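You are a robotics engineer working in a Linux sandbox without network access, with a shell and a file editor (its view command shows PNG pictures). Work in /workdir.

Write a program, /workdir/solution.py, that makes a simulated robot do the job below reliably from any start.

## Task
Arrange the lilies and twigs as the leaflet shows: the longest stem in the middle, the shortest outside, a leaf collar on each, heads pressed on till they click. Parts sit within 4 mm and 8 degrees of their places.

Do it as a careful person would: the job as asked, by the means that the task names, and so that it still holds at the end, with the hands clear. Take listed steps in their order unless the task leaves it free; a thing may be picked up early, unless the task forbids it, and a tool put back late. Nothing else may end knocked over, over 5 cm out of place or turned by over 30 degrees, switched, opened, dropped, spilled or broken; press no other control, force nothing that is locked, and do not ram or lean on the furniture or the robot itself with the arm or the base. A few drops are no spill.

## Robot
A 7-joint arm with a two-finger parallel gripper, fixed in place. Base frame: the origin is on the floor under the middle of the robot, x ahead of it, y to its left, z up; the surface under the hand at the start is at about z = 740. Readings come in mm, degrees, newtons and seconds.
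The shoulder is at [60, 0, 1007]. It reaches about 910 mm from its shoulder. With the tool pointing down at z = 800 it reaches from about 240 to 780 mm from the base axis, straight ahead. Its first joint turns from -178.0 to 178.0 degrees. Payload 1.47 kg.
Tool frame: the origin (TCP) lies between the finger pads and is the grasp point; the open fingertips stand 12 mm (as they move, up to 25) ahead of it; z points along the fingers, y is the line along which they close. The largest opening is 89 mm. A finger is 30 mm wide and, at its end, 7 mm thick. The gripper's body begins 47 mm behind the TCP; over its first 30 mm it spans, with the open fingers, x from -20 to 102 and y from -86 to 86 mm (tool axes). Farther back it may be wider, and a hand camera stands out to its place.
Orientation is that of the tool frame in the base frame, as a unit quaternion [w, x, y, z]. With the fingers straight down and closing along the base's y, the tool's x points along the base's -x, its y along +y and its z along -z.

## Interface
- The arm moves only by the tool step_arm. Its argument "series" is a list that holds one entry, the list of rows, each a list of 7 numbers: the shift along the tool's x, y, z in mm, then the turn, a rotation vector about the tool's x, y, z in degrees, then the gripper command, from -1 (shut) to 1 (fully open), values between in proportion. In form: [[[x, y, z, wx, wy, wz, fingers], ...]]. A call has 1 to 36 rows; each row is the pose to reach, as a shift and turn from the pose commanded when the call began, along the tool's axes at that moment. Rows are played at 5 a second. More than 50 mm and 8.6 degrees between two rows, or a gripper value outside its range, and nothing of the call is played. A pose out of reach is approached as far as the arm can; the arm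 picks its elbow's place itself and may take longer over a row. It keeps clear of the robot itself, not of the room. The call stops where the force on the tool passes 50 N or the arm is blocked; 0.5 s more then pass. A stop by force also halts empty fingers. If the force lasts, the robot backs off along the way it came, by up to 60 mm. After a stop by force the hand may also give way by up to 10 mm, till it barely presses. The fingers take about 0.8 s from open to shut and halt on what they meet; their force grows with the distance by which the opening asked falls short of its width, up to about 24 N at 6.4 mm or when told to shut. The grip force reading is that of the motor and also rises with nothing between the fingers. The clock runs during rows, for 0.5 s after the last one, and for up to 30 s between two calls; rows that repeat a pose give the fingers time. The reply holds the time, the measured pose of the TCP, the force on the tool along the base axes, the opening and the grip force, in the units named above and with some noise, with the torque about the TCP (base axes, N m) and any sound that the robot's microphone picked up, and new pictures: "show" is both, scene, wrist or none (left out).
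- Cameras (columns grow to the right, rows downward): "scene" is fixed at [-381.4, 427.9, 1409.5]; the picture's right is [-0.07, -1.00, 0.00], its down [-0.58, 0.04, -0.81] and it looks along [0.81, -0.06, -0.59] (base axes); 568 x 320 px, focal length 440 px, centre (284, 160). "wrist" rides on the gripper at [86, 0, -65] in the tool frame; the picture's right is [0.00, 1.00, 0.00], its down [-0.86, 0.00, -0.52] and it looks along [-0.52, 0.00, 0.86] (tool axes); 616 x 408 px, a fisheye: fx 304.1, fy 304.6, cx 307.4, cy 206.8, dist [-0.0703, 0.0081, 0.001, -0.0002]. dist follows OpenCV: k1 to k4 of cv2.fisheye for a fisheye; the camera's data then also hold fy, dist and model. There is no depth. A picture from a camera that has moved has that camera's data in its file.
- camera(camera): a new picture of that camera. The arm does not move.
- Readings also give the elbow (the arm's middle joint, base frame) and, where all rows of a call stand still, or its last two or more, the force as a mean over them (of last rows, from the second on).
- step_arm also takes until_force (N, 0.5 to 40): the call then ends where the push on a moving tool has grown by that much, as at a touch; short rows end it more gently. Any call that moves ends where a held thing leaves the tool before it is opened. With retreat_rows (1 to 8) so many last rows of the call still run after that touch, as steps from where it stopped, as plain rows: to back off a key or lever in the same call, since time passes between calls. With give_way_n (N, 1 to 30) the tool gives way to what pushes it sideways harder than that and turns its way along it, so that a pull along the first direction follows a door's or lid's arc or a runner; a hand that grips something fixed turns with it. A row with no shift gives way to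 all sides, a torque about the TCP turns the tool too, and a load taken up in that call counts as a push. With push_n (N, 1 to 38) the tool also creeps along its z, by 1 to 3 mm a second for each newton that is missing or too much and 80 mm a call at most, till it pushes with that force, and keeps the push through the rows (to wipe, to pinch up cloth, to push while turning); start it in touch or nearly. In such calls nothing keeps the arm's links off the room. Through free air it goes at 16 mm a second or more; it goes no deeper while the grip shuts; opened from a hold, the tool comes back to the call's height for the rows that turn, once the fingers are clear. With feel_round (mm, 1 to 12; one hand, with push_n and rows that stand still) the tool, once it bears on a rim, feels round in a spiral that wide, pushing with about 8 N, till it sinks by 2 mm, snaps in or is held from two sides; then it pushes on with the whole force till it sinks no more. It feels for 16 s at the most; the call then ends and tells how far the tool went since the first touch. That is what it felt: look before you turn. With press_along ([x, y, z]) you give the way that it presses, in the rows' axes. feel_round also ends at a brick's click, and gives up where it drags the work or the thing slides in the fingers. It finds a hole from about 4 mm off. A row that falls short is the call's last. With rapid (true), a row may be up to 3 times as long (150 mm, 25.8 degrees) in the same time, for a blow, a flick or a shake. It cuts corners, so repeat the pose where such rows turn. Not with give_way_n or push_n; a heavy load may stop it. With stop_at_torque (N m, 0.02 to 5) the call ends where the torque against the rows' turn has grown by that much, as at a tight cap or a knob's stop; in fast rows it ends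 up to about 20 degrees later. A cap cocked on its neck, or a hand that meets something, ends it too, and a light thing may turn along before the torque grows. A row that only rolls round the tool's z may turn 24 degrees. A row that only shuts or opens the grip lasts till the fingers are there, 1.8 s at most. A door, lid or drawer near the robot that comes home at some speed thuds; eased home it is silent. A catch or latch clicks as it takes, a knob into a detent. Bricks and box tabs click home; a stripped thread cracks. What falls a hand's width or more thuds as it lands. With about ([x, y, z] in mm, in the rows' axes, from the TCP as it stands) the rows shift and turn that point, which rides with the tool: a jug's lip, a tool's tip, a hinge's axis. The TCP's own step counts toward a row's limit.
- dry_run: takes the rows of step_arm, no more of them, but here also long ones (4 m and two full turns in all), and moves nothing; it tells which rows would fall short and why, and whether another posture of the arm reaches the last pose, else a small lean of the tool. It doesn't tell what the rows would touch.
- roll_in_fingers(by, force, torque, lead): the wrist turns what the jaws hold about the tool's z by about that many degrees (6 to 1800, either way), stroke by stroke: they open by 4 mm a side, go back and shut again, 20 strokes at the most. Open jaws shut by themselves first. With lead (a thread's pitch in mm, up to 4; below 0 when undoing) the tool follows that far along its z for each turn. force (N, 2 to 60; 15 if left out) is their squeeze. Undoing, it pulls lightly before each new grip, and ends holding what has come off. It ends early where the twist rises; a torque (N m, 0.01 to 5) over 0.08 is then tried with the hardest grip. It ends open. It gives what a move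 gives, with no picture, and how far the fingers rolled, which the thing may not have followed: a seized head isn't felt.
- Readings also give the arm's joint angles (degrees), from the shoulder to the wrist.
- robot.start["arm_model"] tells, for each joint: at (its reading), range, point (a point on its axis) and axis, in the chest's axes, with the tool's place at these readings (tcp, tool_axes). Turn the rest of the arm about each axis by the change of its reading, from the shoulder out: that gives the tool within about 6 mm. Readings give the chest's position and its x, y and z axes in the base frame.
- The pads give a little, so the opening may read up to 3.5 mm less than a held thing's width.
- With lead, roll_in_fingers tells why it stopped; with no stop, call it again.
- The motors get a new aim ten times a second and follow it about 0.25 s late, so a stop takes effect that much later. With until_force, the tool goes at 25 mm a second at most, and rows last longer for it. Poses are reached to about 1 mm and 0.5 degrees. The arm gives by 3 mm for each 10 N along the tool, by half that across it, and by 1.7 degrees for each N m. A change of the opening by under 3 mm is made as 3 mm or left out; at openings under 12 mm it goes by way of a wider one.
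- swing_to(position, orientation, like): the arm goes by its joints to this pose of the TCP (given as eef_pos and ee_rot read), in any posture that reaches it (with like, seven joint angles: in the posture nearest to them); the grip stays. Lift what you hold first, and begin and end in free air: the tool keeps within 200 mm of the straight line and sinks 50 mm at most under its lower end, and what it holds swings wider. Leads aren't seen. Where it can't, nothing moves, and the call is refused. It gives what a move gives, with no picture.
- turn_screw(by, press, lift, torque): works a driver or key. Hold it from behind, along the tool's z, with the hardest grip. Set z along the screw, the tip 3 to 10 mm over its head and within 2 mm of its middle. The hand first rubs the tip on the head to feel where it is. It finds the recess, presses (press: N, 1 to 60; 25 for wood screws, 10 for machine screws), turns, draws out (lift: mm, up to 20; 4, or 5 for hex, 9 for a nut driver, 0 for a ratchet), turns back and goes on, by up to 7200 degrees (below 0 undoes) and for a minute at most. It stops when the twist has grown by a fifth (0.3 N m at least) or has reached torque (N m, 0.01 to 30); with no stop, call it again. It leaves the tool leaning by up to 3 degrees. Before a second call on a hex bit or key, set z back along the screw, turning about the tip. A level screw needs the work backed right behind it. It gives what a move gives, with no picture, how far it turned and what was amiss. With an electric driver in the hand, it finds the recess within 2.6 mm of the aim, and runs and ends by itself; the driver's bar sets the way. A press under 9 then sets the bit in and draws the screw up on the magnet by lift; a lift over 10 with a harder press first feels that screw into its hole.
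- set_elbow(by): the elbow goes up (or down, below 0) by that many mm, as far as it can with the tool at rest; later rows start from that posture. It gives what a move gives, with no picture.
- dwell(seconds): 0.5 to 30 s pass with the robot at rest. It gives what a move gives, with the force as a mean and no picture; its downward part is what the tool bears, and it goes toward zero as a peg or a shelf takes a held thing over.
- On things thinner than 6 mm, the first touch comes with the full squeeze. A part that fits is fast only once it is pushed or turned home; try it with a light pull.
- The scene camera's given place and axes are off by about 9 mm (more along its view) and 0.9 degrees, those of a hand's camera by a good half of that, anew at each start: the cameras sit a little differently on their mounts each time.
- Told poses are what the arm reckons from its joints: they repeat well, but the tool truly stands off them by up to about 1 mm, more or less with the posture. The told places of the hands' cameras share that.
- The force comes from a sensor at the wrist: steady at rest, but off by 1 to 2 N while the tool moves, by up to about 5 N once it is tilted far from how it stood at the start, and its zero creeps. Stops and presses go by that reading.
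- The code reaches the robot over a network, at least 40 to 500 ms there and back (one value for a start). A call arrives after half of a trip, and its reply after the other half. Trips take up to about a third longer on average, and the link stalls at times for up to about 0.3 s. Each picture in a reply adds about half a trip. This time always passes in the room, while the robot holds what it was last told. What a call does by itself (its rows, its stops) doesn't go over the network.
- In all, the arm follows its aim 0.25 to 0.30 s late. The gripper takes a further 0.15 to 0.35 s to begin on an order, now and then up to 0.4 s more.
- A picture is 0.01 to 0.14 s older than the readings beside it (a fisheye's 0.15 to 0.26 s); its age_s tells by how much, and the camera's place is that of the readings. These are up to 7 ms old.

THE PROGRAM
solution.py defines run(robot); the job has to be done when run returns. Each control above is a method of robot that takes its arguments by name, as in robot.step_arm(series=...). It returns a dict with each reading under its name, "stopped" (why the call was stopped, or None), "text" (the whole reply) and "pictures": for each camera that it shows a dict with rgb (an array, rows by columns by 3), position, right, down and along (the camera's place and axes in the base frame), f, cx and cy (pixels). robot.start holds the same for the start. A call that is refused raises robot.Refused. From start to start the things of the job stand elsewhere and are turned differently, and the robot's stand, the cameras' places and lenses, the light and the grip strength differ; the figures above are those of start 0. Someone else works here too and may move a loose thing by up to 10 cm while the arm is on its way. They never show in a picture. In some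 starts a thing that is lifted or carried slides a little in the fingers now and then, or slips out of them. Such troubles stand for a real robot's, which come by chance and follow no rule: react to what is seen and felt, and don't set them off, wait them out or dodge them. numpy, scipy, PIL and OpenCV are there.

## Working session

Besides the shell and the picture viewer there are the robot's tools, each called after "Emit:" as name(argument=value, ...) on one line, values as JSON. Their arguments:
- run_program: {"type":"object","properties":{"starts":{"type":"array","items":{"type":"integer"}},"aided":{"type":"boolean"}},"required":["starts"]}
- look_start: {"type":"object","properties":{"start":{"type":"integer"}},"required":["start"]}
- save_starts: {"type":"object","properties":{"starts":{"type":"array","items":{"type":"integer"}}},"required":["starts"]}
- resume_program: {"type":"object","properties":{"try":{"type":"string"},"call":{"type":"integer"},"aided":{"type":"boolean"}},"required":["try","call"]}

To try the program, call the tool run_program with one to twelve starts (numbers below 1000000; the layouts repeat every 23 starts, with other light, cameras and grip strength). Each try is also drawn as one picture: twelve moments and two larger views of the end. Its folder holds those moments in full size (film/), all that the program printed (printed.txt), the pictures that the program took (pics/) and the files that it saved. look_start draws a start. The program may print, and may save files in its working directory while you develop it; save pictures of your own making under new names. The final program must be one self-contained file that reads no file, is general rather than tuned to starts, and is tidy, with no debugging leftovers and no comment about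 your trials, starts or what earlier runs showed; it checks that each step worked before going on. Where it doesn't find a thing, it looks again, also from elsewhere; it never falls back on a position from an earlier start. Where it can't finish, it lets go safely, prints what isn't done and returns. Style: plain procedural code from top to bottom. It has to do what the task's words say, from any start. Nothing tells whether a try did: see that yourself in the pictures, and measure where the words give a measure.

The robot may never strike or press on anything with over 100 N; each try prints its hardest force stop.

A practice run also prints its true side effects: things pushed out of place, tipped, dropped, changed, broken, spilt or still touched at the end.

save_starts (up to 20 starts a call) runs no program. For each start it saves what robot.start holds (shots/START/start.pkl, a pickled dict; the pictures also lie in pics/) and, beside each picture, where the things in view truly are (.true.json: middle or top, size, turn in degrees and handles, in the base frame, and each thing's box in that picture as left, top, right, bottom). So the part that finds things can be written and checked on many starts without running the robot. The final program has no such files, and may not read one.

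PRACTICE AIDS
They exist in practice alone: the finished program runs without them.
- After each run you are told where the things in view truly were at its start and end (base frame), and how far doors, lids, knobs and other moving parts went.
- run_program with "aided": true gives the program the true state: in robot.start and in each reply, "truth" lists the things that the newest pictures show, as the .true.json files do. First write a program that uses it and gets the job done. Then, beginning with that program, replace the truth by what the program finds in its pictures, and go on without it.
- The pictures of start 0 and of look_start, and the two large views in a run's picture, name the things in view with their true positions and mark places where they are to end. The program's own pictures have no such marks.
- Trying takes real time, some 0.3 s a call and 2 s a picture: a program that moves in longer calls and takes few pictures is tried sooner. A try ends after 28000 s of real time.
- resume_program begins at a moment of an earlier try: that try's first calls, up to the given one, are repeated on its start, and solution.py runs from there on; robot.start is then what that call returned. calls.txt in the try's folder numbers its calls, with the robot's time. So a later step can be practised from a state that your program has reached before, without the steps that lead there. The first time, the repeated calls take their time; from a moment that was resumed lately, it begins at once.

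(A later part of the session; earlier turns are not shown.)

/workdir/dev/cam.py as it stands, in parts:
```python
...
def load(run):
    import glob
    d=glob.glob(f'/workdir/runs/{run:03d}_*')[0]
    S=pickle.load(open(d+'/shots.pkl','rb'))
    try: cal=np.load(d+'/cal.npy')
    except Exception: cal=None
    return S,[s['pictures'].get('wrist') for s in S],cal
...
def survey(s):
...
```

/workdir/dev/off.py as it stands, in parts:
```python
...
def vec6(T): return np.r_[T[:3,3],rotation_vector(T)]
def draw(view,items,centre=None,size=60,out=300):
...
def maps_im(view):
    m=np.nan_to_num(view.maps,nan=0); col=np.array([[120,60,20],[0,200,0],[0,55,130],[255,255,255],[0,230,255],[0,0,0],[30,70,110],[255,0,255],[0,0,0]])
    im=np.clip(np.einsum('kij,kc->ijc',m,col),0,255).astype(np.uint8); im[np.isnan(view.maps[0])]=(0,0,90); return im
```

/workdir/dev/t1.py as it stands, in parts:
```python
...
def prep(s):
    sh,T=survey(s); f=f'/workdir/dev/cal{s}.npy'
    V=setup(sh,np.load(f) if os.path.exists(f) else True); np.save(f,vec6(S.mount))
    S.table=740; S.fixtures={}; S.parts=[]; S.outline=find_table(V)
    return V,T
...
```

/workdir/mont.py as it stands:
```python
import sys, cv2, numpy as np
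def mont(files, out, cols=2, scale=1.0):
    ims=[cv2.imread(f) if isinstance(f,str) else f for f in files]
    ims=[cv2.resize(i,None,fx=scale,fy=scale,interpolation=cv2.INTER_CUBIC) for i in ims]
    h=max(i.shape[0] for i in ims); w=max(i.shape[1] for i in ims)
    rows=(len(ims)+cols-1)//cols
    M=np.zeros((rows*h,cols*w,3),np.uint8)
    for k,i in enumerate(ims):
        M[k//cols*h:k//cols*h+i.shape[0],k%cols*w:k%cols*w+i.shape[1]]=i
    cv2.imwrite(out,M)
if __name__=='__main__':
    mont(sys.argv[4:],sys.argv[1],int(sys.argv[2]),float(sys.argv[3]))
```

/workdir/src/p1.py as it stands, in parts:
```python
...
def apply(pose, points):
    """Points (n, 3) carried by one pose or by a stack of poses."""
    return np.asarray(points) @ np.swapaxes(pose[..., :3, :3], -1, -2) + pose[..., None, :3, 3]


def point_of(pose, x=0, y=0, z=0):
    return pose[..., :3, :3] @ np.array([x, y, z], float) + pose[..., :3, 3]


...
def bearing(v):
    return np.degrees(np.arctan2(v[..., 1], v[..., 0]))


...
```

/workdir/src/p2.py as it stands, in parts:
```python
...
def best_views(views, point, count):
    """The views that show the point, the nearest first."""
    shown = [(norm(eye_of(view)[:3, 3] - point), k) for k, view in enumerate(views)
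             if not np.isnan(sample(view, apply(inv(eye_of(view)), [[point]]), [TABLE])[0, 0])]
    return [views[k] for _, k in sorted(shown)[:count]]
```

```bash
cd /workdir; cat src/p2.py src/p3.py
```

```text
# ---------------------------------------------------------------- pictures

def chroma(rgb):
    """Log ratios of red and of blue to green, and the brightness."""
    light = cv2.GaussianBlur(rgb.astype(np.float32), (0, 0), 0.6) + 5
    red, green, blue = np.moveaxis(np.log(light), -1, 0)
    return red - green, blue - green, light.mean(-1)


def colour_cast(samples):
    """How the camera tints white, judged by the blue table top, the bluest large thing in view."""
    u, v, light = np.concatenate([np.reshape(s, (3, -1)) for s in samples], axis=1)
    u, v = u[light > 50], v[light > 50]
    top = v - u > np.percentile(v - u, 75)
    return np.median(u[top]) + 0.12, np.median(v[top]) - 0.13


def colour_maps(rgb, cast):
    """For each colour class, how much each pixel belongs to it."""
    u, v, light = chroma(rgb)
    u, v = u - cast[0], v - cast[1]
    warm = u - v
    around = cv2.morphologyEx(light, cv2.MORPH_CLOSE, np.ones((27, 27)))
    maps = np.empty((9,) + u.shape, np.float32)
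    maps[TABLE] = ramp(-warm, 0.05, 0.15)
    maps[THING] = 1 - maps[TABLE]
    maps[GREEN] = ramp(np.minimum(-u, -v), 0.06, 0.22)
    maps[PLANT] = ramp(np.minimum(0.07 - u, -0.12 - v), 0, 0.12)
    maps[WHITE] = (ramp(warm, -0.19, -0.08) * ramp(warm, 0.32, 0.17) * ramp(v, -0.3, -0.18)
                   * ramp(light / np.median(light), 0.35, 0.55))
    maps[YELLOW] = ramp(-v, 0.42, 0.7) * ramp(u, -0.15, 0)
    maps[BRASS] = ramp(-v, 0.22, 0.45) * ramp(u, -0.08, 0.04)
    maps[WOOD] = ramp(warm, 0.04, 0.22) * ramp(v, -0.65, -0.5) * ramp(u, -0.05, 0.03)
    maps[BARK] = ramp(light / around, 0.85, 0.55) * ramp(u, -0.08, 0.04)
    return maps


def to_pixels(lens, points):
    """Pixel columns and rows of points given in the camera's frame."""
    x, y, z = np.moveaxis(np.asarray(points, np.float32), -1, 0)
    if "dist" in lens:
        r = np.hypot(x, y) + 1e-6
        angle = np.minimum(np.arctan2(r, z), 1.5)
        k, a2 = [float(c) for c in lens["dist"]], angle * angle
        scale = angle * (1 + a2 * (k[0] + a2 * (k[1] + a2 * (k[2] + a2 * k[3])))) / r
    else:
        scale = 1 / np.maximum(z, 1)
    return (float(lens["f"]) * x * scale + float(lens["cx"]),
            float(lens.get("fy", lens["f"])) * y * scale + float(lens["cy"]))


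def to_rays(lens, pixels):
    """Directions of the fisheye's pixels in the camera's frame."""
    flat = (pixels - [lens["cx"], lens["cy"]]) / [lens["f"], lens["fy"]]
    bent = angle = norm(flat, axis=1)
    for _ in range(10):
        angle = bent / np.polyval([*lens["dist"][::-1], 1], angle * angle)
    return np.column_stack([unit(flat) * np.sin(angle)[:, None], np.cos(angle)])


def told_eye(picture):
    axes = np.column_stack([picture["right"], picture["down"], picture["along"]])
    return pose_of(picture["position"], Rotation.from_matrix(axes).as_matrix())


def eye_of(view):
    return view.told @ view.mount


def blank_out(view, hulls):
    """The view with the convex hulls of these point sets (base frame) marked as unknown."""
    mask = np.zeros(view.maps.shape[1:], np.uint8)
    for points in hulls:
        pixels = np.stack(to_pixels(view.lens, apply(inv(eye_of(view)), points)), -1)
        cv2.fillConvexPoly(mask, cv2.convexHull(np.round(pixels).astype(np.int32)), 1)
    hidden = cv2.dilate(mask, np.ones((5, 5))) > 0
    return Record(**{**vars(view), "maps": np.where(hidden, np.float32(np.nan), view.maps)})


def make_view(picture, cast, mount):
    maps = colour_maps(picture["rgb"], cast)
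    row, column = np.indices(maps.shape[1:])
    rim = np.hypot(column - picture["cx"], row - picture["cy"]) > 0.48 * maps.shape[2]
    maps[:, rim & ("dist" in picture)] = maps[:, [0, -1]] = np.nan
    return Record(lens=picture, told=told_eye(picture), mount=mount, maps=maps)


def hand_view(picture, gap):
    """A picture of the hand's camera, with the hand itself marked as unknown."""
    view = make_view(picture, S.cast, S.mount)
    view.tool = view.told @ inv(S.camera)
    low, high = hand_boxes(gap)
    return blank_out(view, [apply(view.tool, box_points(a, b))
                            for a, b in zip(low[:-CAMERA_BOXES], high[:-CAMERA_BOXES])])


def sample(view, points, colours):
    """How much the view shows these colours at points (m, n, 3) of the camera's frame."""
    count, height, width = view.maps.shape
    column, row = to_pixels(view.lens, points)
    row = np.clip(row, 0, height - 1) + np.float32(height) * np.asarray(colours, np.float32)
    stack = view.maps.reshape(count * height, width)
    return np.vstack([cv2.remap(stack, column[k:k + 30000], row[k:k + 30000], cv2.INTER_LINEAR,
                                borderValue=np.nan) for k in range(0, len(row), 30000)])


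def seen_colour(views, points, colours, unseen=0.0):
    """The mean over the views, nearer ones counting more, at points (m, n, 3) of the base frame."""
    total = weight = 0
    for view in views:
        local = apply(inv(eye_of(view)).astype(np.float32), points.astype(np.float32))
        value = sample(view, local, colours)
        near = np.where(np.isnan(value), 0, (400 / norm(local, axis=-1)) ** 3)
        total, weight = total + near * np.nan_to_num(value), weight + near
    return (total + 0.02 * unseen) / (weight + 0.02)


def calibrate(pictures):
    """How the hand's camera truly sits, from features that several of its pictures share."""
    sift, matcher = cv2.SIFT_create(contrastThreshold=0.02), cv2.BFMatcher()
    features = []
    for picture in pictures:
        keys, codes = sift.detectAndCompute(cv2.cvtColor(picture["rgb"], cv2.COLOR_RGB2GRAY), None)
        features.append((np.array([key.pt for key in keys]) - 0.25, codes))
    told, matches = np.array([told_eye(picture) for picture in pictures]), []
    for i, j in zip(*np.triu_indices(len(pictures), 1)):
        for best, second in matcher.knnMatch(features[i][1], features[j][1], k=2):
            a, b = features[i][0][best.queryIdx], features[j][0][best.trainIdx]
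            if best.distance < 0.7 * second.distance and norm(a - b) > 5:
                matches.append((i, j, *a, *b))
    matches = np.array(matches)
    first, second = matches[:, :2].astype(int).T
    rays = to_rays(pictures[0], matches[:, 2:4]), to_rays(pictures[0], matches[:, 4:])

    def misses(error):
        eyes = told @ shift(*error[:3]) @ turn(*error[3:])
        a, b = [np.einsum("nij,nj->ni", eyes[k, :3, :3], r) for k, r in zip((first, second), rays)]
        base = eyes[second, :3, 3] - eyes[first, :3, 3]
        na, nb = np.cross(base, a), np.cross(base, b)
        miss = pictures[0]["f"] * (na * b).sum(1) / np.sqrt((na ** 2 + nb ** 2).sum(1) + 1e-6)
        return np.r_[miss, error / [50, 50, 50, 5, 5, 5]]

    error = np.zeros(6)
    for scale in (3, 1, 0.3):
        error = least_squares(misses, error, loss="cauchy", f_scale=scale).x
    return shift(*error[:3]) @ turn(*error[3:])


# ---------------------------------------------------------------- fitting shapes to pictures

def tube_outline(tube, eye):
    """Points on the outline of a body of revolution seen from the eye, and their normals."""
    frame, h0, r0, h1, r1, colour, ends = tube
    x, y, z = apply(inv(frame), [eye])[0]
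    reach, slope = np.hypot(x, y) + 1e-6, (r1 - r0) / (h1 - h0)
    share = np.linspace(0.06, 0.94, max(2, int(np.sqrt(h1 - h0) * 1.3)))
    h, r = np.tile(h0 + share * (h1 - h0), 2), np.tile(r0 + share * (r1 - r0), 2)
    graze = np.degrees(np.arccos(np.clip((r + slope * (z - h)) / reach, -1, 1)))
    angle, lift = graze * np.repeat([1, -1], len(share)), np.full(len(h), -slope)
    for end in ends:
        he, re, sign = (h1, r1, 1) if end else (h0, r0, -1)
        half = np.linspace(-70, 70, 7) + (180 if (z - he) * sign > 0 else 0)
        h, r = np.r_[h, np.full(7, he)], np.r_[r, np.full(7, re)]
        angle, lift = np.r_[angle, half], np.r_[lift, sign * np.abs(cos(half))]
    angle = angle + np.degrees(np.arctan2(y, x))
    return (apply(frame, vectors(r * cos(angle), r * sin(angle), h)),
            vectors(cos(angle), sin(angle), lift) @ frame[:3, :3].T, colour)


def outline(shape, eye):
    """Pairs of points just inside and just outside the shape's outline, seen from the eye.

    Gives the inner and outer points, their colours, and which of them lie on the round body."""
    pieces = [tube_outline(tube, eye) for tube in shape.tubes]
    on_body = sum(len(piece[0]) for piece in pieces) if hasattr(shape, "balls") else 0
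    pieces += shape.rims
    if hasattr(shape, "sides"):
        edge, out, colour = shape.sides
        far = ((eye - edge) * out).sum(1, keepdims=True) < 0
        pieces.append((edge + far * shape.size[2] * UP, out, colour))
    if hasattr(shape, "buds"):
        buds = shape.buds[(unit(eye - shape.buds) * unit(shape.buds * [1, 1, 0])).sum(1) > -0.1]
        for out in (UP, -UP, unit(np.cross(buds, UP)), unit(np.cross(UP, buds))):
            pieces.append((buds + out * [2.6, 2.6, 4.8], out + 0 * buds, WHITE))
    points, out = [np.vstack([piece[k] for piece in pieces]) for k in (0, 1)]
    colours = np.concatenate([np.full(len(piece[0]), piece[2]) for piece in pieces])
    sight = unit(points - eye)
    out = unit(out - sight * (out * sight).sum(1, keepdims=True))
    fine = np.minimum(norm(points - eye, axis=1, keepdims=True) / 250, shape.band)
    offsets = np.vstack([out * fine, out * shape.band])
    points = np.vstack([points, points])
    return (points - offsets, points + offsets, np.tile(colours, 2),
            np.tile(np.arange(len(colours)) < on_body, 2))


def contrast(shape, view, poses, unspun, about):
    """For each pose, how well the outline parts the colours, pair by pair; NaN where unseen."""
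    to_eye = inv(eye_of(view))
    inner, outer, colours, on_body = outline(shape, inv(to_eye @ about)[:3, 3])
    result = np.empty((len(poses), len(colours)), np.float32)
    for chosen, frames in ((on_body, unspun), (~on_body, poses)):
        if chosen.any():
            frames = (to_eye @ frames).astype(np.float32)
            a, b = [sample(view, apply(frames, p[chosen].astype(np.float32)), colours[chosen])
                    for p in (inner, outer)]
            result[:, chosen] = a - 0.85 * b
    return result


def match(shape, pose, views):
    """How well the shape shows at this pose, from 0 to 1, and the share of it that is in view."""
    values = np.concatenate([contrast(shape, view, pose[None], pose[None], pose)[0]
                             for view in views])
    seen = ~np.isnan(values)
    return values[seen].sum() / (seen.sum() + 1), seen.mean()


def fit(shape, pose, views, spread, rounds=16, penalty=None, pivot=None):
    """The pose nearby at which the shape fits the views best, by an evolving cloud of trials.

    spread gives the uncertainty along and about the shape's x, y and z; zero holds that fixed."""
    random, spread = np.random.default_rng(0), np.array(spread, float)
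    pivot = shift(z=shape.middle if pivot is None else pivot)
    mean, cover = np.zeros(6), np.eye(6)
    rank = np.log(20.5) - np.log(np.arange(1, 21))
    rank /= rank.sum()

    def poses_at(steps):
        x, y, z, a, b, c = (steps * spread).T
        unspun = pose @ pivot @ shift(x, y, z) @ turn(a, b) @ inv(pivot)
        return unspun @ turn(z=c), unspun

    for _ in range(rounds):
        steps = mean + random.standard_normal((120, 6)) @ np.linalg.cholesky(cover).T
        steps[0] = mean
        poses, unspun = poses_at(steps)
        unspun = unspun @ turn(z=mean[5] * spread[5])
        score = sum(np.nan_to_num(contrast(shape, view, poses, unspun, poses[0])).mean(1)
                    for view in views) / len(views) - 0.0005 * (steps ** 2).sum(1)
        if penalty:
            score = score - penalty(poses)
        best = steps[np.argsort(-score)[:20]] - mean
        cover = 0.3 * cover + 0.7 * (best.T * rank) @ best + 1e-6 * np.eye(6)
        mean = mean + rank @ best
    return poses_at(mean)[0]


def best_views(views, point, count):
    """The views that show the point, the nearest first."""
    shown = [(norm(eye_of(view)[:3, 3] - point), k) for k, view in enumerate(views)
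             if not np.isnan(sample(view, apply(inv(eye_of(view)), [[point]]), [TABLE])[0, 0])]
    return [views[k] for _, k in sorted(shown)[:count]]


# ---------------------------------------------------------------- the hand and what is in its way

FULL_GAP = 88.8
CAMERA_BOXES = 4


def fingertip(gap):
    """How far the fingertips stand ahead of the TCP at this opening."""
    return np.interp(gap, [0, 20, 40, 56, 70, 80, 88.8], [24.4, 24.1, 22.5, 20.3, 17.3, 14.3, 11])


def hand_boxes(gap):
    """The low and high corners of boxes that fill the hand; the camera's boxes come last."""
    tip, side = fingertip(gap), gap / 2
    finger = [(-15, side, tip - 15, 15, side + 6.5, tip),
              (-15, side, tip - 37, 15, side + 11.5, tip - 15),
              (-15, side + 2, tip - 52, 15, side + 20, tip - 36),
              (-16, 8, -47, 16, min(side + 34, 70), tip - 48),
              (-16, 8, -80, 16, min(side + 48, 86), -40)]
    boxes = finger + [(x0, -y1, z0, x1, -y0, z1) for x0, y0, z0, x1, y1, z1 in finger]
    boxes += [(-20, -50, -85, 20, 50, -47), (-42, -50, -150, 38, 50, -85),
              (76, -13, -86, 103, 13, -58), (55, -10, -112, 92, 10, -80),
              (30, -10, -140, 68, 10, -100)]
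    boxes = np.array(boxes, float)
    return boxes[:, :3], boxes[:, 3:]


def box_points(low, high):
    """The corners of a box and the middles of its edges and faces."""
    return vectors(*combinations(*np.linspace(low, high, 3).T))
```

```bash
cd /workdir; cat src/p4.py; cat dev/off.py dev/t1.py dev/cam.py
```

```text
# ---------------------------------------------------------------- finding things

GOOD_MATCH = 0.3
FOOTPRINTS = {"board": (-120, -140, 120, 140), "rack": (-82, -132, 82, 132),
              "stand": (-165, -52, 165, 52), "leaflet": (-210, 0, 210, 195)}


def level_grid(centre, radius, pitch, height):
    steps = np.arange(-radius, radius + 1, pitch)
    return vectors(centre[0] + steps[None], centre[1] + steps[:, None], height)


def in_rectangle(points, rectangle, margin=0):
    x0, y0, x1, y1 = np.add(rectangle, [-margin, -margin, margin, margin])
    x, y = points[..., 0], points[..., 1]
    return (x > x0) & (x < x1) & (y > y0) & (y < y1)


def over_fixture(name, points, margin=0):
    return in_rectangle(apply(inv(S.fixtures[name]), points), FOOTPRINTS[name], margin)


def depth_in(polygon, points):
    """How far inside a convex polygon the points lie, seen from above."""
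    edges = np.roll(polygon, -1, 0) - polygon
    inward = unit(edges[:, ::-1] * [-1, 1])
    return (points[..., :2] @ inward.T - (inward * polygon).sum(1)).min(-1)


def hull_of(points):
    hull = cv2.convexHull(np.ascontiguousarray(points[:, :2], np.float32))
    return cv2.approxPolyDP(hull, 8, True)[:, 0].astype(float)


def find_table(views):
    """The outline of the table top."""
    grid = level_grid((400, 0), 1200, 10, S.table)
    top = (seen_colour(views, grid, TABLE) > 0.7) & (norm(grid[..., :2], axis=-1) > 170)
    top = cv2.morphologyEx(top.astype(np.uint8), cv2.MORPH_OPEN, np.ones((3, 3)))
    count, labels = cv2.connectedComponents(cv2.dilate(top, np.ones((11, 11))))
    if count < 2:
        raise Trouble("the table was not seen")
    return hull_of(grid[(labels == np.bincount(labels[top > 0]).argmax()) & (top > 0)])


def support_height(points):
    """The height of what lies under these points."""
    height = np.full(points.shape[:-1], float(S.table))
    for name, rise in (("board", 12), ("rack", 36), ("stand", 42)):
        height[over_fixture(name, points)] = S.table + rise
    return height


def find_fixture(name, views, centre, radius):
    """The pose of the board, the rack, the stand or the leaflet, or None."""
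    colour, rise, box = {"board": (WOOD, 12, FOOTPRINTS[name]), "rack": (WOOD, 30, FOOTPRINTS[name]),
                         "stand": (THING, 30, FOOTPRINTS[name]),
                         "leaflet": (THING, 0, (-210, 0, 210, 70))}[name]
    grid = level_grid(centre, radius + 240, 6, S.table + rise)
    shown = seen_colour(views, grid, colour, unseen=0.4) - 0.4
    shown[depth_in(S.outline, grid) < 10] = -0.2
    for other in set(S.fixtures) - {name}:
        shown[over_fixture(other, grid, 8)] = -0.2
    cells, best = level_grid((0, 0), 240, 6, 0), (-np.inf, None)
    for yaw in range(0, 360 if name == "leaflet" else 180, 5):
        local = apply(turn(z=-yaw), cells)
        inside = in_rectangle(local, box)
        band = in_rectangle(local, box, 24) & ~inside
        if name == "leaflet":
            band &= local[..., 1] < box[3]
        score = cv2.filter2D(shown, -1, inside / inside.sum() - band / band.sum())[40:-40, 40:-40]
        if score.max() > best[0]:
            x, y, _ = grid[40:-40, 40:-40].reshape(-1, 3)[score.argmax()]
            best = score.max(), shift(x, y, S.table) @ turn(z=yaw)
    views = best_views(views, best[1][:3, 3], 6)
    if not views:
        return None
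    poses = [fit(SHAPES[name], best[1] @ turn(z=flip), views, (5, 5, 0, 0, 0, 2))
             for flip in ((0, 180) if name == "stand" else (0,))]
    scores = [match(SHAPES[name], pose, views)[0] for pose in poses]
    return poses[np.argmax(scores)] if max(scores) > 0.2 else None


def place_of(part):
    """The pose of a part; one that is in place rides with the stand."""
    return part.pose if part.step is None else S.fixtures["stand"] @ part.pose


def middle_of(part):
    return point_of(place_of(part), z=SHAPES[part.kind].middle)


def hull_points(kind, pose):
    balls = SHAPES[kind].balls
    return apply(pose, (balls[:, None, :3] + balls[:, None, 3:] * np.vstack(
        [np.eye(3), -np.eye(3)])).reshape(-1, 3))


def without(views, parts):
    """The views with these parts marked as unknown."""
    return [blank_out(view, [hull_points(part.kind, place_of(part)) for part in parts])
            for view in views]


def resting_poses(kind):
    """The ways in which a loose part may rest, over the origin, with the turns worth trying."""
    every = np.arange(0, 360, 15)
    if kind in RODS:
        return [(shift(z=-RACK_DEPTH), [0]),
                (shift(z=4) @ turn(y=90) @ shift(z=-50), np.arange(0, 360, 3))]
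    if kind == "collar":
        return [(np.eye(4), every[:12]), (shift(z=7) @ turn(x=90) @ shift(z=-8), every)]
    return [(shift(x=-9, z=6.5) @ turn(y=73.5) @ turn(z=30), every), (np.eye(4), [0, 30]),
            (shift(z=63) @ turn(x=180), [0, 30])]


def evidence(kind, poses, views):
    """How well even the worst of the part's marks show their colours at each pose."""
    marks = SHAPES[kind].marks
    colours = np.concatenate([np.full(len(points), colour) for points, colour in marks])
    values = seen_colour(views, apply(poses, np.vstack([points for points, _ in marks])), colours)
    return np.sort(values, axis=1)[:, :len(colours) // 3].mean(1)


def refit(kind, pose, views, spread=3.0, lean=6.0):
    """The pose of a part that is roughly known, and how well it matches there."""
    shape = SHAPES[kind]
    if kind == "twig":
        pose = fit(shape, pose, views, (spread, spread, spread / 2, lean / 3, lean / 3, 0), 8)
        pose = max(pose @ turn(z=np.arange(0, 360, 15)), key=lambda p: match(shape, p, views)[0])
        spread = 1.0
    lean = lean / 3 if kind in RODS else lean
    spin = 0 if kind in STEM_LENGTH else 12
    pose = fit(shape, pose, views, (spread, spread, spread, lean, lean, spin))
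    return pose, match(shape, pose, views)[0]


def guesses(kind, views, seeds):
    """Likely poses of a part of this kind, the most likely first."""
    found = []
    for rest, yaws in resting_poses(kind):
        colour = BARK if kind == "twig" else GREEN
        rise = point_of(rest, z=50 if kind in RODS else 8)[2]
        if (colour, rise) not in seeds:
            seeds[colour, rise] = seen_colour(views, seeds["all"][:, None] + rise * UP, colour)[:, 0]
        shown = seeds[colour, rise]
        if rest[2, 3] < 0:
            shown = shown * over_fixture("rack", seeds["all"])
        chosen = np.argsort(-shown)[:min(20000 // len(yaws), (shown > 0.4).sum())]
        found.append((pose_of(seeds["all"][chosen])[:, None] @ turn(z=yaws) @ rest).reshape(-1, 4, 4))
    return np.concatenate(found)


def missing(kind):
    return sum(step[0] == kind for step in STEPS) - sum(part.kind == kind for part in S.parts)


def find_parts(views, centre, radius):
    """Searches the views round this place for all parts whose whereabouts are not known."""
    grid = level_grid(centre, radius, 3, 0).reshape(-1, 3)
    grid = grid[(depth_in(S.outline, grid) > -25) & ~over_fixture("leaflet", grid, -5)]
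    grid[:, 2] = support_height(grid)
    seeds = {"all": grid}
    views = without(views, S.parts)
    for kind in ("twig", "long", "medium", "short", "yellow", "white", "collar"):
        poses = guesses(kind, views, seeds) if missing(kind) > 0 and len(grid) else []
        for _ in range(missing(kind) + 3):
            if not len(poses) or not missing(kind):
                break
            scores = evidence(kind, poses, views)
            poses = poses[np.argsort(-scores)[:min(4000, (scores > 0.2).sum())]]
            if not len(poses):
                break
            near = best_views(views, point_of(poses[0], z=SHAPES[kind].middle), 5)
            pose, score = refit(kind, poses[0], near, 3, 8) if near else (poses[0], 0)
            if score > GOOD_MATCH and evidence(kind, pose[None], views)[0] > 0.3:
                S.parts.append(Record(kind=kind, pose=pose, step=None, failures=0, score=score))
                views = without(views, S.parts[-1:])
            distance, angle = apart(poses[0], poses)
            poses = poses[(distance > 12) | (angle > 45)]
import sys,time,importlib; sys.path[:0]=['/workdir/dev','/workdir']
import glob,pickle
from cam import survey,load
from mont import mont
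for f in sorted(glob.glob('/workdir/src/p?.py')): exec(compile(open(f).read(),f,'exec'))
np.set_printoptions(precision=2, suppress=True, linewidth=170)
def rpose(r):
    w,x,y,z=r['ee_rot']; return pose_of(r['eef_pos'],Rotation.from_quat([x,y,z,w]).as_matrix())
def setup(shots,cal=True):
    shots=[r for r in shots if 'wrist' in r['pictures']]
    pics=[r['pictures']['wrist'] for r in shots]
    S.camera=inv(rpose(shots[0]))@told_eye(pics[0]); S.cast=colour_cast([np.array(chroma(p['rgb']))[:,:250:3,60:-60:3] for p in pics])
    S.mount=calibrate(pics) if cal is True else shift(*cal[:3])@turn(*cal[3:])
    return [hand_view(p,r['finger_gap']) for p,r in zip(pics,shots)]
def vec6(T): return np.r_[T[:3,3],rotation_vector(T)]
def draw(view,items,centre=None,size=60,out=300):
    c=centre if centre is not None else point_of(items[0][1],z=SHAPES[items[0][0]].middle)
    E=inv(eye_of(view)); l=apply(E,[c]); u,v=[float(a[0]) for a in to_pixels(view.lens,l)]; h=size*304/norm(l); k=out/(2*h)
    M=np.array([[k,0,-(u-h)*k],[0,k,-(v-h)*k]])
    im=cv2.warpAffine(np.ascontiguousarray(view.lens['rgb'][...,::-1]),M,(out,out),flags=cv2.INTER_CUBIC)
    im=np.clip(im*1.25,0,255).astype(np.uint8)
    for kind,pose in items:
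        a,b,col,_=outline(SHAPES[kind],inv(E@pose)[:3,3]); p=apply(E@pose,(a+b)[:len(a)//2]/2)
        for x,y in zip(*to_pixels(view.lens,p)): cv2.circle(im,(int(round((x-u+h)*k*16)),int(round((y-v+h)*k*16))),16,(0,0,255),-1,cv2.LINE_AA,4)
    return im
def maps_im(view):
    m=np.nan_to_num(view.maps,nan=0); col=np.array([[120,60,20],[0,200,0],[0,55,130],[255,255,255],[0,230,255],[0,0,0],[30,70,110],[255,0,255],[0,0,0]])
    im=np.clip(np.einsum('kij,kc->ijc',m,col),0,255).astype(np.uint8); im[np.isnan(view.maps[0])]=(0,0,90); return im
exec(open('/workdir/dev/off.py').read())
import os
def prep(s):
    sh,T=survey(s); f=f'/workdir/dev/cal{s}.npy'
    V=setup(sh,np.load(f) if os.path.exists(f) else True); np.save(f,vec6(S.mount))
    S.table=740; S.fixtures={}; S.parts=[]; S.outline=find_table(V)
    return V,T
NAME={'twig':'twig','long':'long','medium':'medium','short':'short','collar':'collar','white':'white','yellow':'yellow'}
if __name__=='__main__':
  for s in map(int,sys.argv[1:]):
    t=time.time(); V,T=prep(s)
    for n in ('board','rack','stand','leaflet'):
        S.fixtures[n]=find_fixture(n,V,(500,0),800)
    t1=time.time()
    st=[x for x in T if 'stand' in x['name']][0]; P=S.fixtures['stand']
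    find_parts(V,(450,0),950)
    err={}
    for x in T:
        k=[k for k in NAME if k in x['name']]
        if not k: continue
        k=k[0]; c={'twig':106.5,'collar':15.3,'white':31.5,'yellow':31.5}.get(k) or STEM_LENGTH[k]/2
        d=min([norm(point_of(p.pose,z=c)-x['centre']) for p in S.parts if p.kind==k]+[999]); err[k]=max(err.get(k,0),d)
    print(s,'fix',' '.join('%.2f'%match(SHAPES[n],p,best_views(V,p[:3,3],6))[0] for n,p in S.fixtures.items()),'stand',P[:2,3]-st['centre'][:2],'%.1f'%((bearing(P[:3,0])-st['yaw']+180)%360-180),'miss',{k:missing(k) for k in NAME if missing(k)},
      'err',' '.join('%s %.1f'%(k[0],e) for k,e in err.items()),'min',' '.join('%s %.2f'%(k[0],min([p.score for p in S.parts if p.kind==k]+[9])) for k in NAME),'t %.0f %.0f'%(t1-t,time.time()-t1),flush=True)
    pickle.dump((S.fixtures,S.parts,S.outline),open(f'/workdir/dev/world{s}.pkl','wb'))
import numpy as np, cv2, pickle, json
from scipy.spatial.transform import Rotation as Rot
np.set_printoptions(precision=2, suppress=True, linewidth=170)
def camR(pic):
    M=np.column_stack([pic['right'],pic['down'],pic['along']]); u,_,v=np.linalg.svd(M); return u@v
def proj_c(pic,X):
    X=np.asarray(X,float)
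    if 'dist' not in pic: return np.stack([pic['f']*X[...,0]/X[...,2]+pic['cx'],pic['f']*X[...,1]/X[...,2]+pic['cy']],-1)
    r=np.hypot(X[...,0],X[...,1])+1e-12; t=np.arctan2(r,X[...,2]); k=pic['dist']; t2=t*t
    d=t*(1+t2*(k[0]+t2*(k[1]+t2*(k[2]+t2*k[3]))))/r
    return np.stack([pic['f']*X[...,0]*d+pic['cx'],pic['fy']*X[...,1]*d+pic['cy']],-1)
def ray_c(pic,uv):
    uv=np.asarray(uv,float)
    x=(uv[...,0]-pic['cx'])/pic['f']; y=(uv[...,1]-pic['cy'])/pic.get('fy',pic['f'])
    if 'dist' not in pic:
        v=np.stack([x,y,np.ones_like(x)],-1); return v/np.linalg.norm(v,axis=-1,keepdims=True)
    d=np.hypot(x,y)+1e-12; t=d.copy(); k=pic['dist']
    for _ in range(12):
        t2=t*t; t=d/(1+t2*(k[0]+t2*(k[1]+t2*(k[2]+t2*k[3]))))
    return np.stack([x/d*np.sin(t),y/d*np.sin(t),np.cos(t)],-1)
def campose(pic,cal=None):
    R=camR(pic); p=np.array(pic['position'],float)
    if cal is not None: p=p+R@cal[:3]; R=R@Rot.from_rotvec(cal[3:6],degrees=True).as_matrix()
    return p,R
def proj(pic,X,cal=None):
    p,R=campose(pic,cal); return proj_c(pic,(np.asarray(X,float)-p)@R)
def ortho(pic,o,ex,ey,w,h,s=2,cal=None):
    a,b=np.meshgrid((np.arange(int(w*s))+.5)/s-w/2,(np.arange(int(h*s))+.5)/s-h/2)
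    X=np.asarray(o,float)+a[...,None]*np.asarray(ex,float)+b[...,None]*np.asarray(ey,float)
    uv=proj(pic,X,cal).astype(np.float32)
    return cv2.remap(np.ascontiguousarray(pic['rgb'][...,::-1]),uv[...,0],uv[...,1],cv2.INTER_CUBIC)
def truth(s):
    T={}
    for c in ['scene','wrist']:
        for x in json.load(open(f'/workdir/shots/{s}/pics/000_{c}.true.json'))['things']: T[(x['name'],tuple(x['centre']))]=x
    return list(T.values())
def start(s): return pickle.load(open(f'/workdir/shots/{s}/start.pkl','rb'))
def load(run):
    import glob
    d=glob.glob(f'/workdir/runs/{run:03d}_*')[0]
    S=pickle.load(open(d+'/shots.pkl','rb'))
    try: cal=np.load(d+'/cal.npy')
    except Exception: cal=None
    return S,[s['pictures'].get('wrist') for s in S],cal
def grid(im,w,h,s,step=10,x0=0,y0=0,flipy=True):
    im=im.copy(); ov=im.copy()
    for a in np.arange(np.ceil((x0-w/2)/step)*step,x0+w/2,step):
        u=int(round((a-x0+w/2)*s-.5)); cv2.line(ov,(u,0),(u,im.shape[0]),(0,0,255),1); cv2.putText(im,'%d'%a,(u+1,10),0,.35,(0,255,255),1)
    for b in np.arange(np.ceil((y0-h/2)/step)*step,y0+h/2,step):
        v=int(round(((y0-b) +h/2)*s-.5)); cv2.line(ov,(0,v),(im.shape[1],v),(0,0,255),1); cv2.putText(im,'%d'%b,(0,v-1),0,.35,(0,255,255),1)
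    return cv2.addWeighted(im,.75,ov,.25,0)
def side(pic,cal,o,ex,w,h,s,step=10,up=(0,0,1),y0=None,x0=0,gain=1):
    im=ortho(pic,o,ex,-np.asarray(up,float),w,h,s,cal)
    im=np.clip(im*float(gain),0,255).astype(np.uint8)
    return grid(im,w,h,s,step,x0,o[2] if y0 is None else y0)
def hv(a): a=np.radians(a); return np.array([np.cos(a),np.sin(a),0])
TC=np.column_stack([[0,1,0],[-0.8552,0,-0.5184],[-0.5184,0,0.8552]])
def toolpose(pic):
    R=camR(pic)@TC.T; return np.array(pic['position'])-R@np.array([86.45,0.25,-63.85]),R
def tri(pa,ra,pb,rb):
    n=np.cross(ra,rb); t=pb-pa; nn=(n*n).sum(-1)
    sa=(np.cross(t,rb)*n).sum(-1)/nn; sb=(np.cross(t,ra)*n).sum(-1)/nn
    A=pa+ra*sa[...,None]; B=pb+rb*sb[...,None]
    return (A+B)/2,np.linalg.norm(A-B,axis=-1),np.sqrt(nn)
def survey(s):
    import glob
    d=[x for x in sorted(glob.glob(f'/workdir/runs/0??_start{s}')) if 9<=int(x.split('/')[-1][:3])<=11][0]
    S=pickle.load(open(d+'/shots.pkl','rb')); T=[]
    for r in S:
        for t in r['truth']:
            if not any(t['name']==o['name'] and np.linalg.norm(np.subtract(t['centre'],o['centre']))<12 for o in T): T.append(t)
    return S,T
```

```bash
cd /workdir; cat dev/kin.py dev/xlib.py dev/e6.py dev/e7.py; cat dev/sheet.py mont.py; ls runs | head -80
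```

```text
import numpy as np
from scipy.spatial.transform import Rotation as Rot
ARM={}
def set_arm(start):
    m=start['arm_model']; c=np.array(start['chest position'],float)
    ARM.update(at=np.array(m['at']),rng=np.array(m['range']),pt=np.array(m['point'])+c,ax=np.array(m['axis'])/np.linalg.norm(m['axis'],axis=1)[:,None],
       tcp=np.array(m['tcp'])+c,R=Rot.from_matrix(np.array(m['tool_axes']).T).as_matrix())
    K=np.zeros((7,3,3))
    for i,(x,y,z) in enumerate(ARM['ax']): K[i]=[[0,-z,y],[z,0,-x],[-y,x,0]]
    ARM['K']=K; ARM['KK']=K@K
def fk(q):
    q=np.atleast_2d(q); n=len(q); a=np.radians(q-ARM['at'])
    R=np.broadcast_to(np.eye(3),(n,3,3)); t=np.zeros((n,3)); pts=[];axs=[]
    for i in range(7):
        p=R@ARM['pt'][i]+t; pts.append(p); axs.append(R@ARM['ax'][i])
        R=R@(np.eye(3)+np.sin(a[:,i,None,None])*ARM['K'][i]+(1-np.cos(a[:,i,None,None]))*ARM['KK'][i])
        t=p-R@ARM['pt'][i]
    return R@ARM['tcp']+t,R@ARM['R'],np.stack(pts,1),np.stack(axs,1)
def ik(P,Rs,q,iters=40,margin=6):
    q=np.array(q,float); lo,hi=ARM['rng'][:,0]+margin,ARM['rng'][:,1]-margin
    for it in range(iters+1):
        p,R,pts,axs=fk(q)
        e=np.concatenate([P-p,200*Rot.from_matrix(Rs@R.transpose(0,2,1)).as_rotvec()],1)
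        if it==iters: break
        J=np.concatenate([np.cross(axs,p[:,None]-pts),200*axs],2)
        for _ in range(2):
            d=(J@np.linalg.solve(J.transpose(0,2,1)@J+100*np.eye(6),e[...,None]))[...,0]
            J=J*~(((q<=lo)&(d<0))|((q>=hi)&(d>0)))[...,None]
        d=np.degrees(d); d*=np.minimum(1,25/(np.abs(d).max(1)+1e-9))[:,None]
        q=np.clip(q+d,lo,hi)
    return q,np.linalg.norm(e,axis=1)
import numpy as np, pickle, time
from scipy.spatial.transform import Rotation as Rot
np.set_printoptions(precision=2, suppress=True, linewidth=150)
class G: pass
g=G()
def unit(v):
    v=np.asarray(v,float); return v/np.linalg.norm(v)
def pose(r=None):
    r=r or g.last
    w,x,y,z=r['ee_rot']
    return np.array(r['eef_pos'],float), Rot.from_quat([x,y,z,w]).as_matrix()
def init(robot):
    g.robot=robot; g.last=robot.start; g.grip=1.0; g.shots=[]; g.cmd=pose()
def frame(z,x):
    z=unit(z); x=np.asarray(x,float); x=unit(x-z*(x@z)); return np.column_stack([x,np.cross(z,x),z])
def tool(az,tilt=0):
    # fingers lean away along azimuth az; the camera is on the rear/under side
    a=np.radians(az); t=np.radians(tilt); h=np.array([np.cos(a),np.sin(a),0])
    return frame(h*np.sin(t)+np.array([0,0,-np.cos(t)]), -h*np.cos(t)-np.array([0,0,np.sin(t)]))
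def toolup(az,tilt=0):
    R=tool(az,tilt); return R@np.diag([-1,-1,1])
def rows(p,R,grip,step=40,turn=8,hold=0):
    p0,R0=g.cmd
    d=R0.T@(np.asarray(p)-p0); w=Rot.from_matrix(R0.T@R).as_rotvec(degrees=True)
    n=int(max(1,np.ceil(np.linalg.norm(d)/step),np.ceil(np.linalg.norm(w)/turn)))
    return [[*map(float,d*k/n),*map(float,w*k/n),float(grip)] for k in list(range(1,n+1))+[n]*hold]
def move(p,R=None,grip=None,show=None,step=40,turn=8,hold=0,**kw):
    if R is None: R=g.cmd[1]
    if grip is not None: g.grip=grip
    while True:
        rs=rows(p,R,g.grip,step,turn,hold)
        a=dict(series=[rs[:36]],**kw)
        if show and len(rs)<=36: a['show']=show
        g.last=g.robot.step_arm(**a)
        r=rs[:36][-1]; g.cmd=(g.cmd[0]+g.cmd[1]@r[:3],g.cmd[1]@Rot.from_rotvec(r[3:6],degrees=True).as_matrix())
        if g.last['stopped']: g.cmd=pose()
        if len(rs)<=36 or g.last['stopped']: break
    e=np.linalg.norm(pose()[0]-p)
    if g.last['stopped'] or e>8: print('MOVE',np.array(p),'err',e,g.last['stopped'])
    if show: g.shots.append({k:v for k,v in g.last.items()})
    return g.last
def swing(p,R,like=None):
    x,y,z,w=Rot.from_matrix(R).as_quat()
    kw={} if like is None else dict(like=[float(v) for v in like])
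    g.last=g.robot.swing_to(position=[float(v) for v in p],orientation=[float(w),float(x),float(y),float(z)],**kw)
    g.cmd=pose()
    return g.last
def snap(cam='wrist'):
    r=g.robot.camera(camera=cam)
    d=dict(g.last); d.update(r); g.shots.append(d); return r
CAM=np.array([86,0,-65.]); ALONG=unit([-0.5184,0,0.8552])
def view(target,dist,R):
    return np.asarray(target,float)-R@(CAM+ALONG*dist)
def save(name='shots.pkl'):
    pickle.dump(g.shots,open(name,'wb'))
def ap(mm): return mm/88.8*2-1
def best_q(p,R,near=None):
    az=np.degrees(np.arctan2(p[1],p[0])); seeds=[]
    for q3 in (0,-40,40):
        for q5,q6 in ((0,70),(90,70),(-90,70),(0,-20),(170,40),(-170,40)):
            for q7 in (-120,0,120): seeds.append([az-q3*.7,10,q3,90,q5,q6,q7])
    seeds.append(g.last['joint angles'])
    n=len(seeds); q,e=ik(np.tile(p,(n,1)),np.tile(R,(n,1,1)),seeds)
    c=np.abs(q[:,2])+np.abs(q[:,0]-az)+.5*np.abs(q[:,4])+.2*np.abs(q-g.last['joint angles']).sum(1)+3*np.maximum(0,np.abs(q[:,6])-150)+1e4*(e>.5)
    k=c.argmin()
    return q[k] if e[k]<.5 else None
def goto(p,R,show=True,up=None):
    p=np.asarray(p,float)
    if up:
        p0,R0=pose()
        if p0[2]<up: move([p0[0],p0[1],up],R0)
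        goto([p[0],p[1],max(up,p[2])],R,False)
        move(p,R,hold=3,show='wrist' if show else None); return
    q=best_q(p,R)
    if q is None: print('no ik',p); return
    try: swing(p,R,q)
    except g.robot.Refused as e: print('refused',e); return

    if show: move(p,R,hold=2,show='wrist')
def things(r,name): return [t for t in r['truth'] if name in t['name']]
def hv(a): a=np.radians(a); return np.array([np.cos(a),np.sin(a),0])
Z=np.array([0,0,1.])
def log(tag):
    r=g.last; extra=[l for l in r['text'].split('\n') if l.split(':')[0] not in ('t','eef_pos','ee_rot','force','mean force','torque','finger_gap','grasp_force','joint angles','elbow','chest position','chest axes') and 'joints allow' not in l]
    print(tag,'t',r['t'],np.array(r['eef_pos']),'F',r.get('mean force',r['force']),'T',r['torque'],'gap',r['finger_gap'],r['grasp_force'],r['stopped'],extra)
def grip(mm,show=None):
    move(g.cmd[0],grip=ap(mm),hold=6,show=show); log('grip')
def tr(name,near=None):
    for t in things(g.last,name):
        if near is None or np.hypot(*(np.array(t['centre'][:2])-near[:2]))<60: print('   truth',t['name'],t['centre'],t['yaw'],t['tilt'],t['foot_top_z'])
def descend(p,R,steps,fmax=15):
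    for d in steps:
        move(p-Z*d,R,hold=2); log('down %.1f'%d)
        if g.last['force'][2]>fmax: break
def head_tool(m,a,u,phi,side,he=15.5,wc=7.0):
    c,s=np.cos(np.radians(phi)),np.sin(np.radians(phi))
    z=-a*c+u*s; e=-a*s-u*c
    corner=m+a*(he-wc*c/s)+u*wc
    return corner+15*e-24.3*z, frame(z,e*side)
import cv2
def table_points(pic, z=740):
    rgb=cv2.GaussianBlur(pic['rgb'].astype(np.float32),(0,0),1.5)+4
    x,y=np.meshgrid(np.arange(-400,1200,10.),np.arange(-1100,1100,10.))
    X=np.stack([x,y,np.full_like(x,z)],-1)-pic['position']
    d=X@pic['along']; u=(pic['f']*(X@pic['right'])/d+pic['cx']).astype(np.float32); v=(pic['f']*(X@pic['down'])/d+pic['cy']).astype(np.float32)
    im=cv2.remap(rgb,u,v,cv2.INTER_LINEAR,borderValue=(1,1,1)); ok=(d>0)&(im.sum(-1)>90)
    uv=np.log(im[...,[0,2]]/im[...,1:2])
    p=g.last['eef_pos']; near=ok&(np.hypot(x-p[0],y-p[1])<400)&(x>200)
    b=uv[...,1]-uv[...,0]; ref=np.median(uv[near&(b>np.percentile(b[near],75))],axis=0)
    m=(ok&(np.linalg.norm(uv-ref,axis=-1)<.07)&(np.hypot(x,y)>200)).astype(np.uint8)
    m=cv2.morphologyEx(m,cv2.MORPH_OPEN,np.ones((3,3)))
    n,lab,st,_=cv2.connectedComponentsWithStats(cv2.dilate(m,np.ones((9,9))))
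    k=1+st[1:,4].argmax(); m=(lab==k)&(m>0)
    return cv2.convexHull(np.stack([x[m],y[m]],1).astype(np.float32))
def down_view(c,az,lean=0):
    R=toolup(az,31.2-lean); return np.asarray(c,float)-R@CAM,R
def run(robot):
    init(robot); set_arm(robot.start); g.shots.append(dict(robot.start)); t0=time.time()
    hull=table_points(robot.start['pictures']['scene'])
    p,R=pose()
    if p[2]<1120: move([p[0],p[1],1120],R)
    az0=np.arange(-120,121,5.)
    ring=lambda r:[a for a in az0 if cv2.pointPolygonTest(hull,tuple(map(float,r*hv(a)[:2])),True)>(130 if r>500 else 20)]
    V=[]
    for r,s in ((400,1),(640,-1)):
        A=ring(r); n=int(np.ceil((A[-1]-A[0])/(34 if r<500 else 24)))+1
        V+=[(r,a) for a in np.linspace(A[0],A[-1],n)[::s]]

    for r,a in V:
        goto(*down_view(r*hv(a)+Z*1190,a))
    st=[t for s in g.shots for t in s['truth'] if 'stand' in t['name']][-1]; c=np.array(st['centre']); a=np.degrees(np.arctan2(c[1],c[0]))
    for da,tl in ((-70,10),(0,0),(70,10)):
        R=toolup(a+da,tl+(12 if da==0 else 0)); goto(view(c,390,R),R)
    save()
def tips_tool(m,a,u,phi):
    c,s=np.cos(np.radians(phi)),np.sin(np.radians(phi)); z=-a*c+u*s; e=-a*s-u*c
    return m+a*62-z*12, frame(z,e)
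def run(robot):
    init(robot); set_arm(robot.start)
    c=np.array([529,113.]); R=toolup(15); g.grip=ap(34); goto([*c,1050],R); move([*c,949],until_force=4); move(g.cmd[0],hold=1,show='wrist'); grip(0,'wrist'); move([*c,969],hold=2,show='wrist'); log('twig'); tr('twig',c)
    move([*c,950],until_force=5); grip(34); move([*c,1060])
    c=np.array([395,204.]); R=toolup(30); g.grip=ap(24); goto([*c,1050],R,False); move([*c,886],until_force=4); grip(0); move([*c,1080])
    s=np.array([343.3,-141.]); R=toolup(-22); goto([*s,1050],R,False); move([*s,950]); move([*s,917.5],until_force=5); log('in'); grip(24); move([*s,1000],hold=1,show='wrist'); tr('long')
    el=np.radians(17); a=hv(182)*np.cos(el)+Z*np.sin(el); u=hv(182)*np.sin(el)-Z*np.cos(el); m=np.array([620.4,-333.7,746.4])
    p,R=tips_tool(m,a,u,40); g.grip=ap(68)
    goto(p-R[:,2]*100+Z*80,R,False); move(p-R[:,2]*40,hold=1,show='wrist'); move(p,until_force=4); grip(0,'wrist'); tr('head',m); move(p+Z*260,hold=2,show='wrist'); tr('head',m)
    top=np.array([*s,928.]); p,R=tips_tool(top,Z,hv(21),40)
    goto(p+Z*80,R); move(p+Z*8,hold=2,show='both'); tr('head',top); tr('long')
    descend(p,R,[0,4,8,10,12,13,14,15,16,17,18,19,20],19)
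    move(g.cmd[0],show='wrist'); tr('head',top); tr('long')
    move(p-Z*12.5); grip(66); move(g.cmd[0]-R[:,2]*50,hold=2,show='both'); tr('head',top); tr('long')
    move(g.cmd[0]+Z*50)
    c=np.array([556,-497,783.]); top=815
    R=toolup(-30,0); g.grip=-1; goto([c[0],c[1],top+60],R); move([c[0],c[1],top-25],until_force=3); log('poke'); move(pose()[0],hold=1,show='wrist'); move([c[0],c[1],top+50]); tr('head',c)
    grip(70); move([c[0],c[1],top+8],until_force=4); grip(0,'wrist'); move([c[0],c[1],top+60],hold=2,show='wrist'); log('lifted'); tr('head',c)
    save()
import sys,pickle,glob,cv2,numpy as np
sys.path[:0]=['/workdir']
from mont import mont
d=glob.glob(f'/workdir/runs/{int(sys.argv[1]):03d}_*')[0]
S=pickle.load(open(d+'/shots.pkl','rb'))
ids=[int(x) for x in sys.argv[2:]] or range(len(S))
ims=[]
for k in ids:
    im=np.clip(S[k]['pictures']['wrist']['rgb'][60:,150:466,::-1]*1.3,0,255).astype(np.uint8).copy(); cv2.putText(im,str(k),(3,28),0,1,(0,0,255),2); ims.append(im)
mont(ims,'/workdir/v/a.png',5,1)
import sys, cv2, numpy as np
def mont(files, out, cols=2, scale=1.0):
    ims=[cv2.imread(f) if isinstance(f,str) else f for f in files]
    ims=[cv2.resize(i,None,fx=scale,fy=scale,interpolation=cv2.INTER_CUBIC) for i in ims]
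    h=max(i.shape[0] for i in ims); w=max(i.shape[1] for i in ims)
    rows=(len(ims)+cols-1)//cols
    M=np.zeros((rows*h,cols*w,3),np.uint8)
    for k,i in enumerate(ims):
        M[k//cols*h:k//cols*h+i.shape[0],k%cols*w:k%cols*w+i.shape[1]]=i
    cv2.imwrite(out,M)
if __name__=='__main__':
    mont(sys.argv[4:],sys.argv[1],int(sys.argv[2]),float(sys.argv[3]))
003_start1
004_start1
005_start5
006_start5
007_start5
008_start5
009_start0
009_start2
010_start1
010_start10
010_start11
010_start12
010_start3
010_start4
010_start5
010_start6
010_start7
010_start8
010_start9
011_start13
011_start14
011_start15
011_start16
011_start17
011_start18
011_start19
011_start20
011_start21
011_start22
012_start5
013_start5
```

View /workdir/start0/pics/000_scene.png

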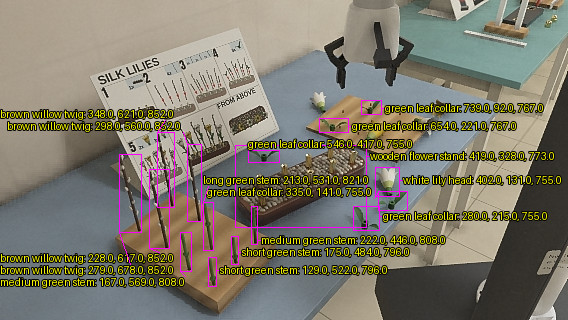

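```bash
cd /workdir; cat > dev/t2.py <<'E'
exec(open('/workdir/dev/t1.py').read().split("if __name__")[0])
for s in (0,2,5,13):
    sh,T=survey(s); F,P,O=pickle.load(open(f'dev/world{s}.pkl','rb'))
    if s==0: print(sorted(set(t['name'] for t in T))); print(T[0])
    R=inv(F['rack']); 
    print(s,'rack',vec6(F['rack']))
    for t in T:
        if 'stem' in t['name'] or 'twig' in t['name']: print('   ',t['name'][:12],apply(R,[t['centre']])[0],t['tilt'],'%.1f'%(t['yaw']-bearing(F['rack'][:3,0])))
E
python3 dev/t2.py
```

```text
['brown willow twig', 'green leaf collar', 'long green stem', 'medium green stem', 'short green stem', 'white lily head', 'wooden flower stand']
{'name': 'wooden flower stand', 'centre': [419.0, 328.0, 773.0], 'size': [330.0, 105.0, 67.0], 'yaw': -60.0, 'tilt': 0, 'foot_top_z': [740.0, 807.0]}
0 rack [242.75 562.89 740.     0.     0.   140.55]
    short green  [ 61.85 103.86  56.  ] 0 -179.5
    medium green [62.37 43.42 68.  ] 0 -179.5
    long green s [ 2.71 43.53 81.  ] 0 -179.5
    medium green [-58.26 103.45  68.  ] 0 -179.5
    short green  [  2.18 103.97  56.  ] 0 -179.5
    brown willow [ 45.78 -32.4  112.  ] 1 -179.5
    brown willow [-44.49 -32.87 112.  ] 1 -179.5
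    brown willow [  45.16 -111.91  112.  ] 1 -179.5
    brown willow [ -44.34 -111.75  112.  ] 1 -179.5
2 rack [219.12 484.93 740.     0.     0.   111.58]
    brown willow [ 41.26 -29.09 112.  ] 1 -180.6
    brown willow [-48.99 -28.88 112.  ] 1 -180.6
    brown willow [  41.37 -107.64  112.  ] 1 -180.6
    brown willow [ -48.32 -108.73  112.  ] 1 -180.6
    short green  [ 58.56 107.09  56.  ] 0 -179.6
    medium green [58.42 46.92 68.  ] 0 -179.6
    long green s [-1.74 47.06 81.  ] 0 -179.6
    medium green [-61.77 107.37  68.  ] 0 -179.6
    short green  [ -1.6  107.23  56.  ] 0 -179.6
5 rack [434.72 190.14 740.     0.     0.    72.56]
    short green  [ 62.13 102.03  56.  ] 0 -180.6
    medium green [62.04 42.26 68.  ] 0 -180.6
    long green s [ 1.32 42.04 81.  ] 0 -180.6
    medium green [-58.67 102.86  68.  ] 0 -180.6
    short green  [  2.05 103.07  56.  ] 0 -180.6
    brown willow [ 44.92 -33.35 112.  ] 1 -180.6
    brown willow [-45.21 -33.37 112.  ] 1 -180.6
    brown willow [  44.81 -113.05  112.  ] 1 -180.6
    brown willow [ -45.33 -113.07  112.  ] 1 -180.6
13 rack [418.34 148.53 740.     0.     0.    92.47]
    short green  [ 62.17 107.76  56.  ] 0 -180.5
    medium green [61.58 47.73 68.  ] 0 -180.5
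    long green s [ 1.51 47.32 81.  ] 0 -180.5
    medium green [-57.94 107.93  68.  ] 0 -180.5
    short green  [  2.09 107.35  56.  ] 0 -180.5
    brown willow [ 45.28 -28.64 112.  ] 1 -180.5
    brown willow [-44.81 -28.76 112.  ] 1 -180.5
    brown willow [  44.87 -107.69  112.  ] 1 -180.5
    brown willow [ -45.22 -107.82  112.  ] 1 -180.5
```

```bash
cd /workdir; cat > dev/t2.py <<'E'
exec(open('/workdir/dev/t1.py').read().split("if __name__")[0])
ims=[]
for s in (0,2,5,13):
    V,T=prep(s); F,P,O=pickle.load(open(f'dev/world{s}.pkl','rb'))
    c=point_of(F['rack'],0,70,70)
    for v in best_views(V,c,3):
        ims.append(draw(v,[],c,130,300))
    v=best_views(V,c,3)[0]
    v2=Record(**vars(v)); v2.lens=dict(v.lens); v2.lens['rgb']=maps_im(v)[...,::-1]; ims.append(draw(v2,[],c,130,300))
mont(ims,'v/a.png',4,1)
E
python3 dev/t2.py
```

```text
(no output)
```

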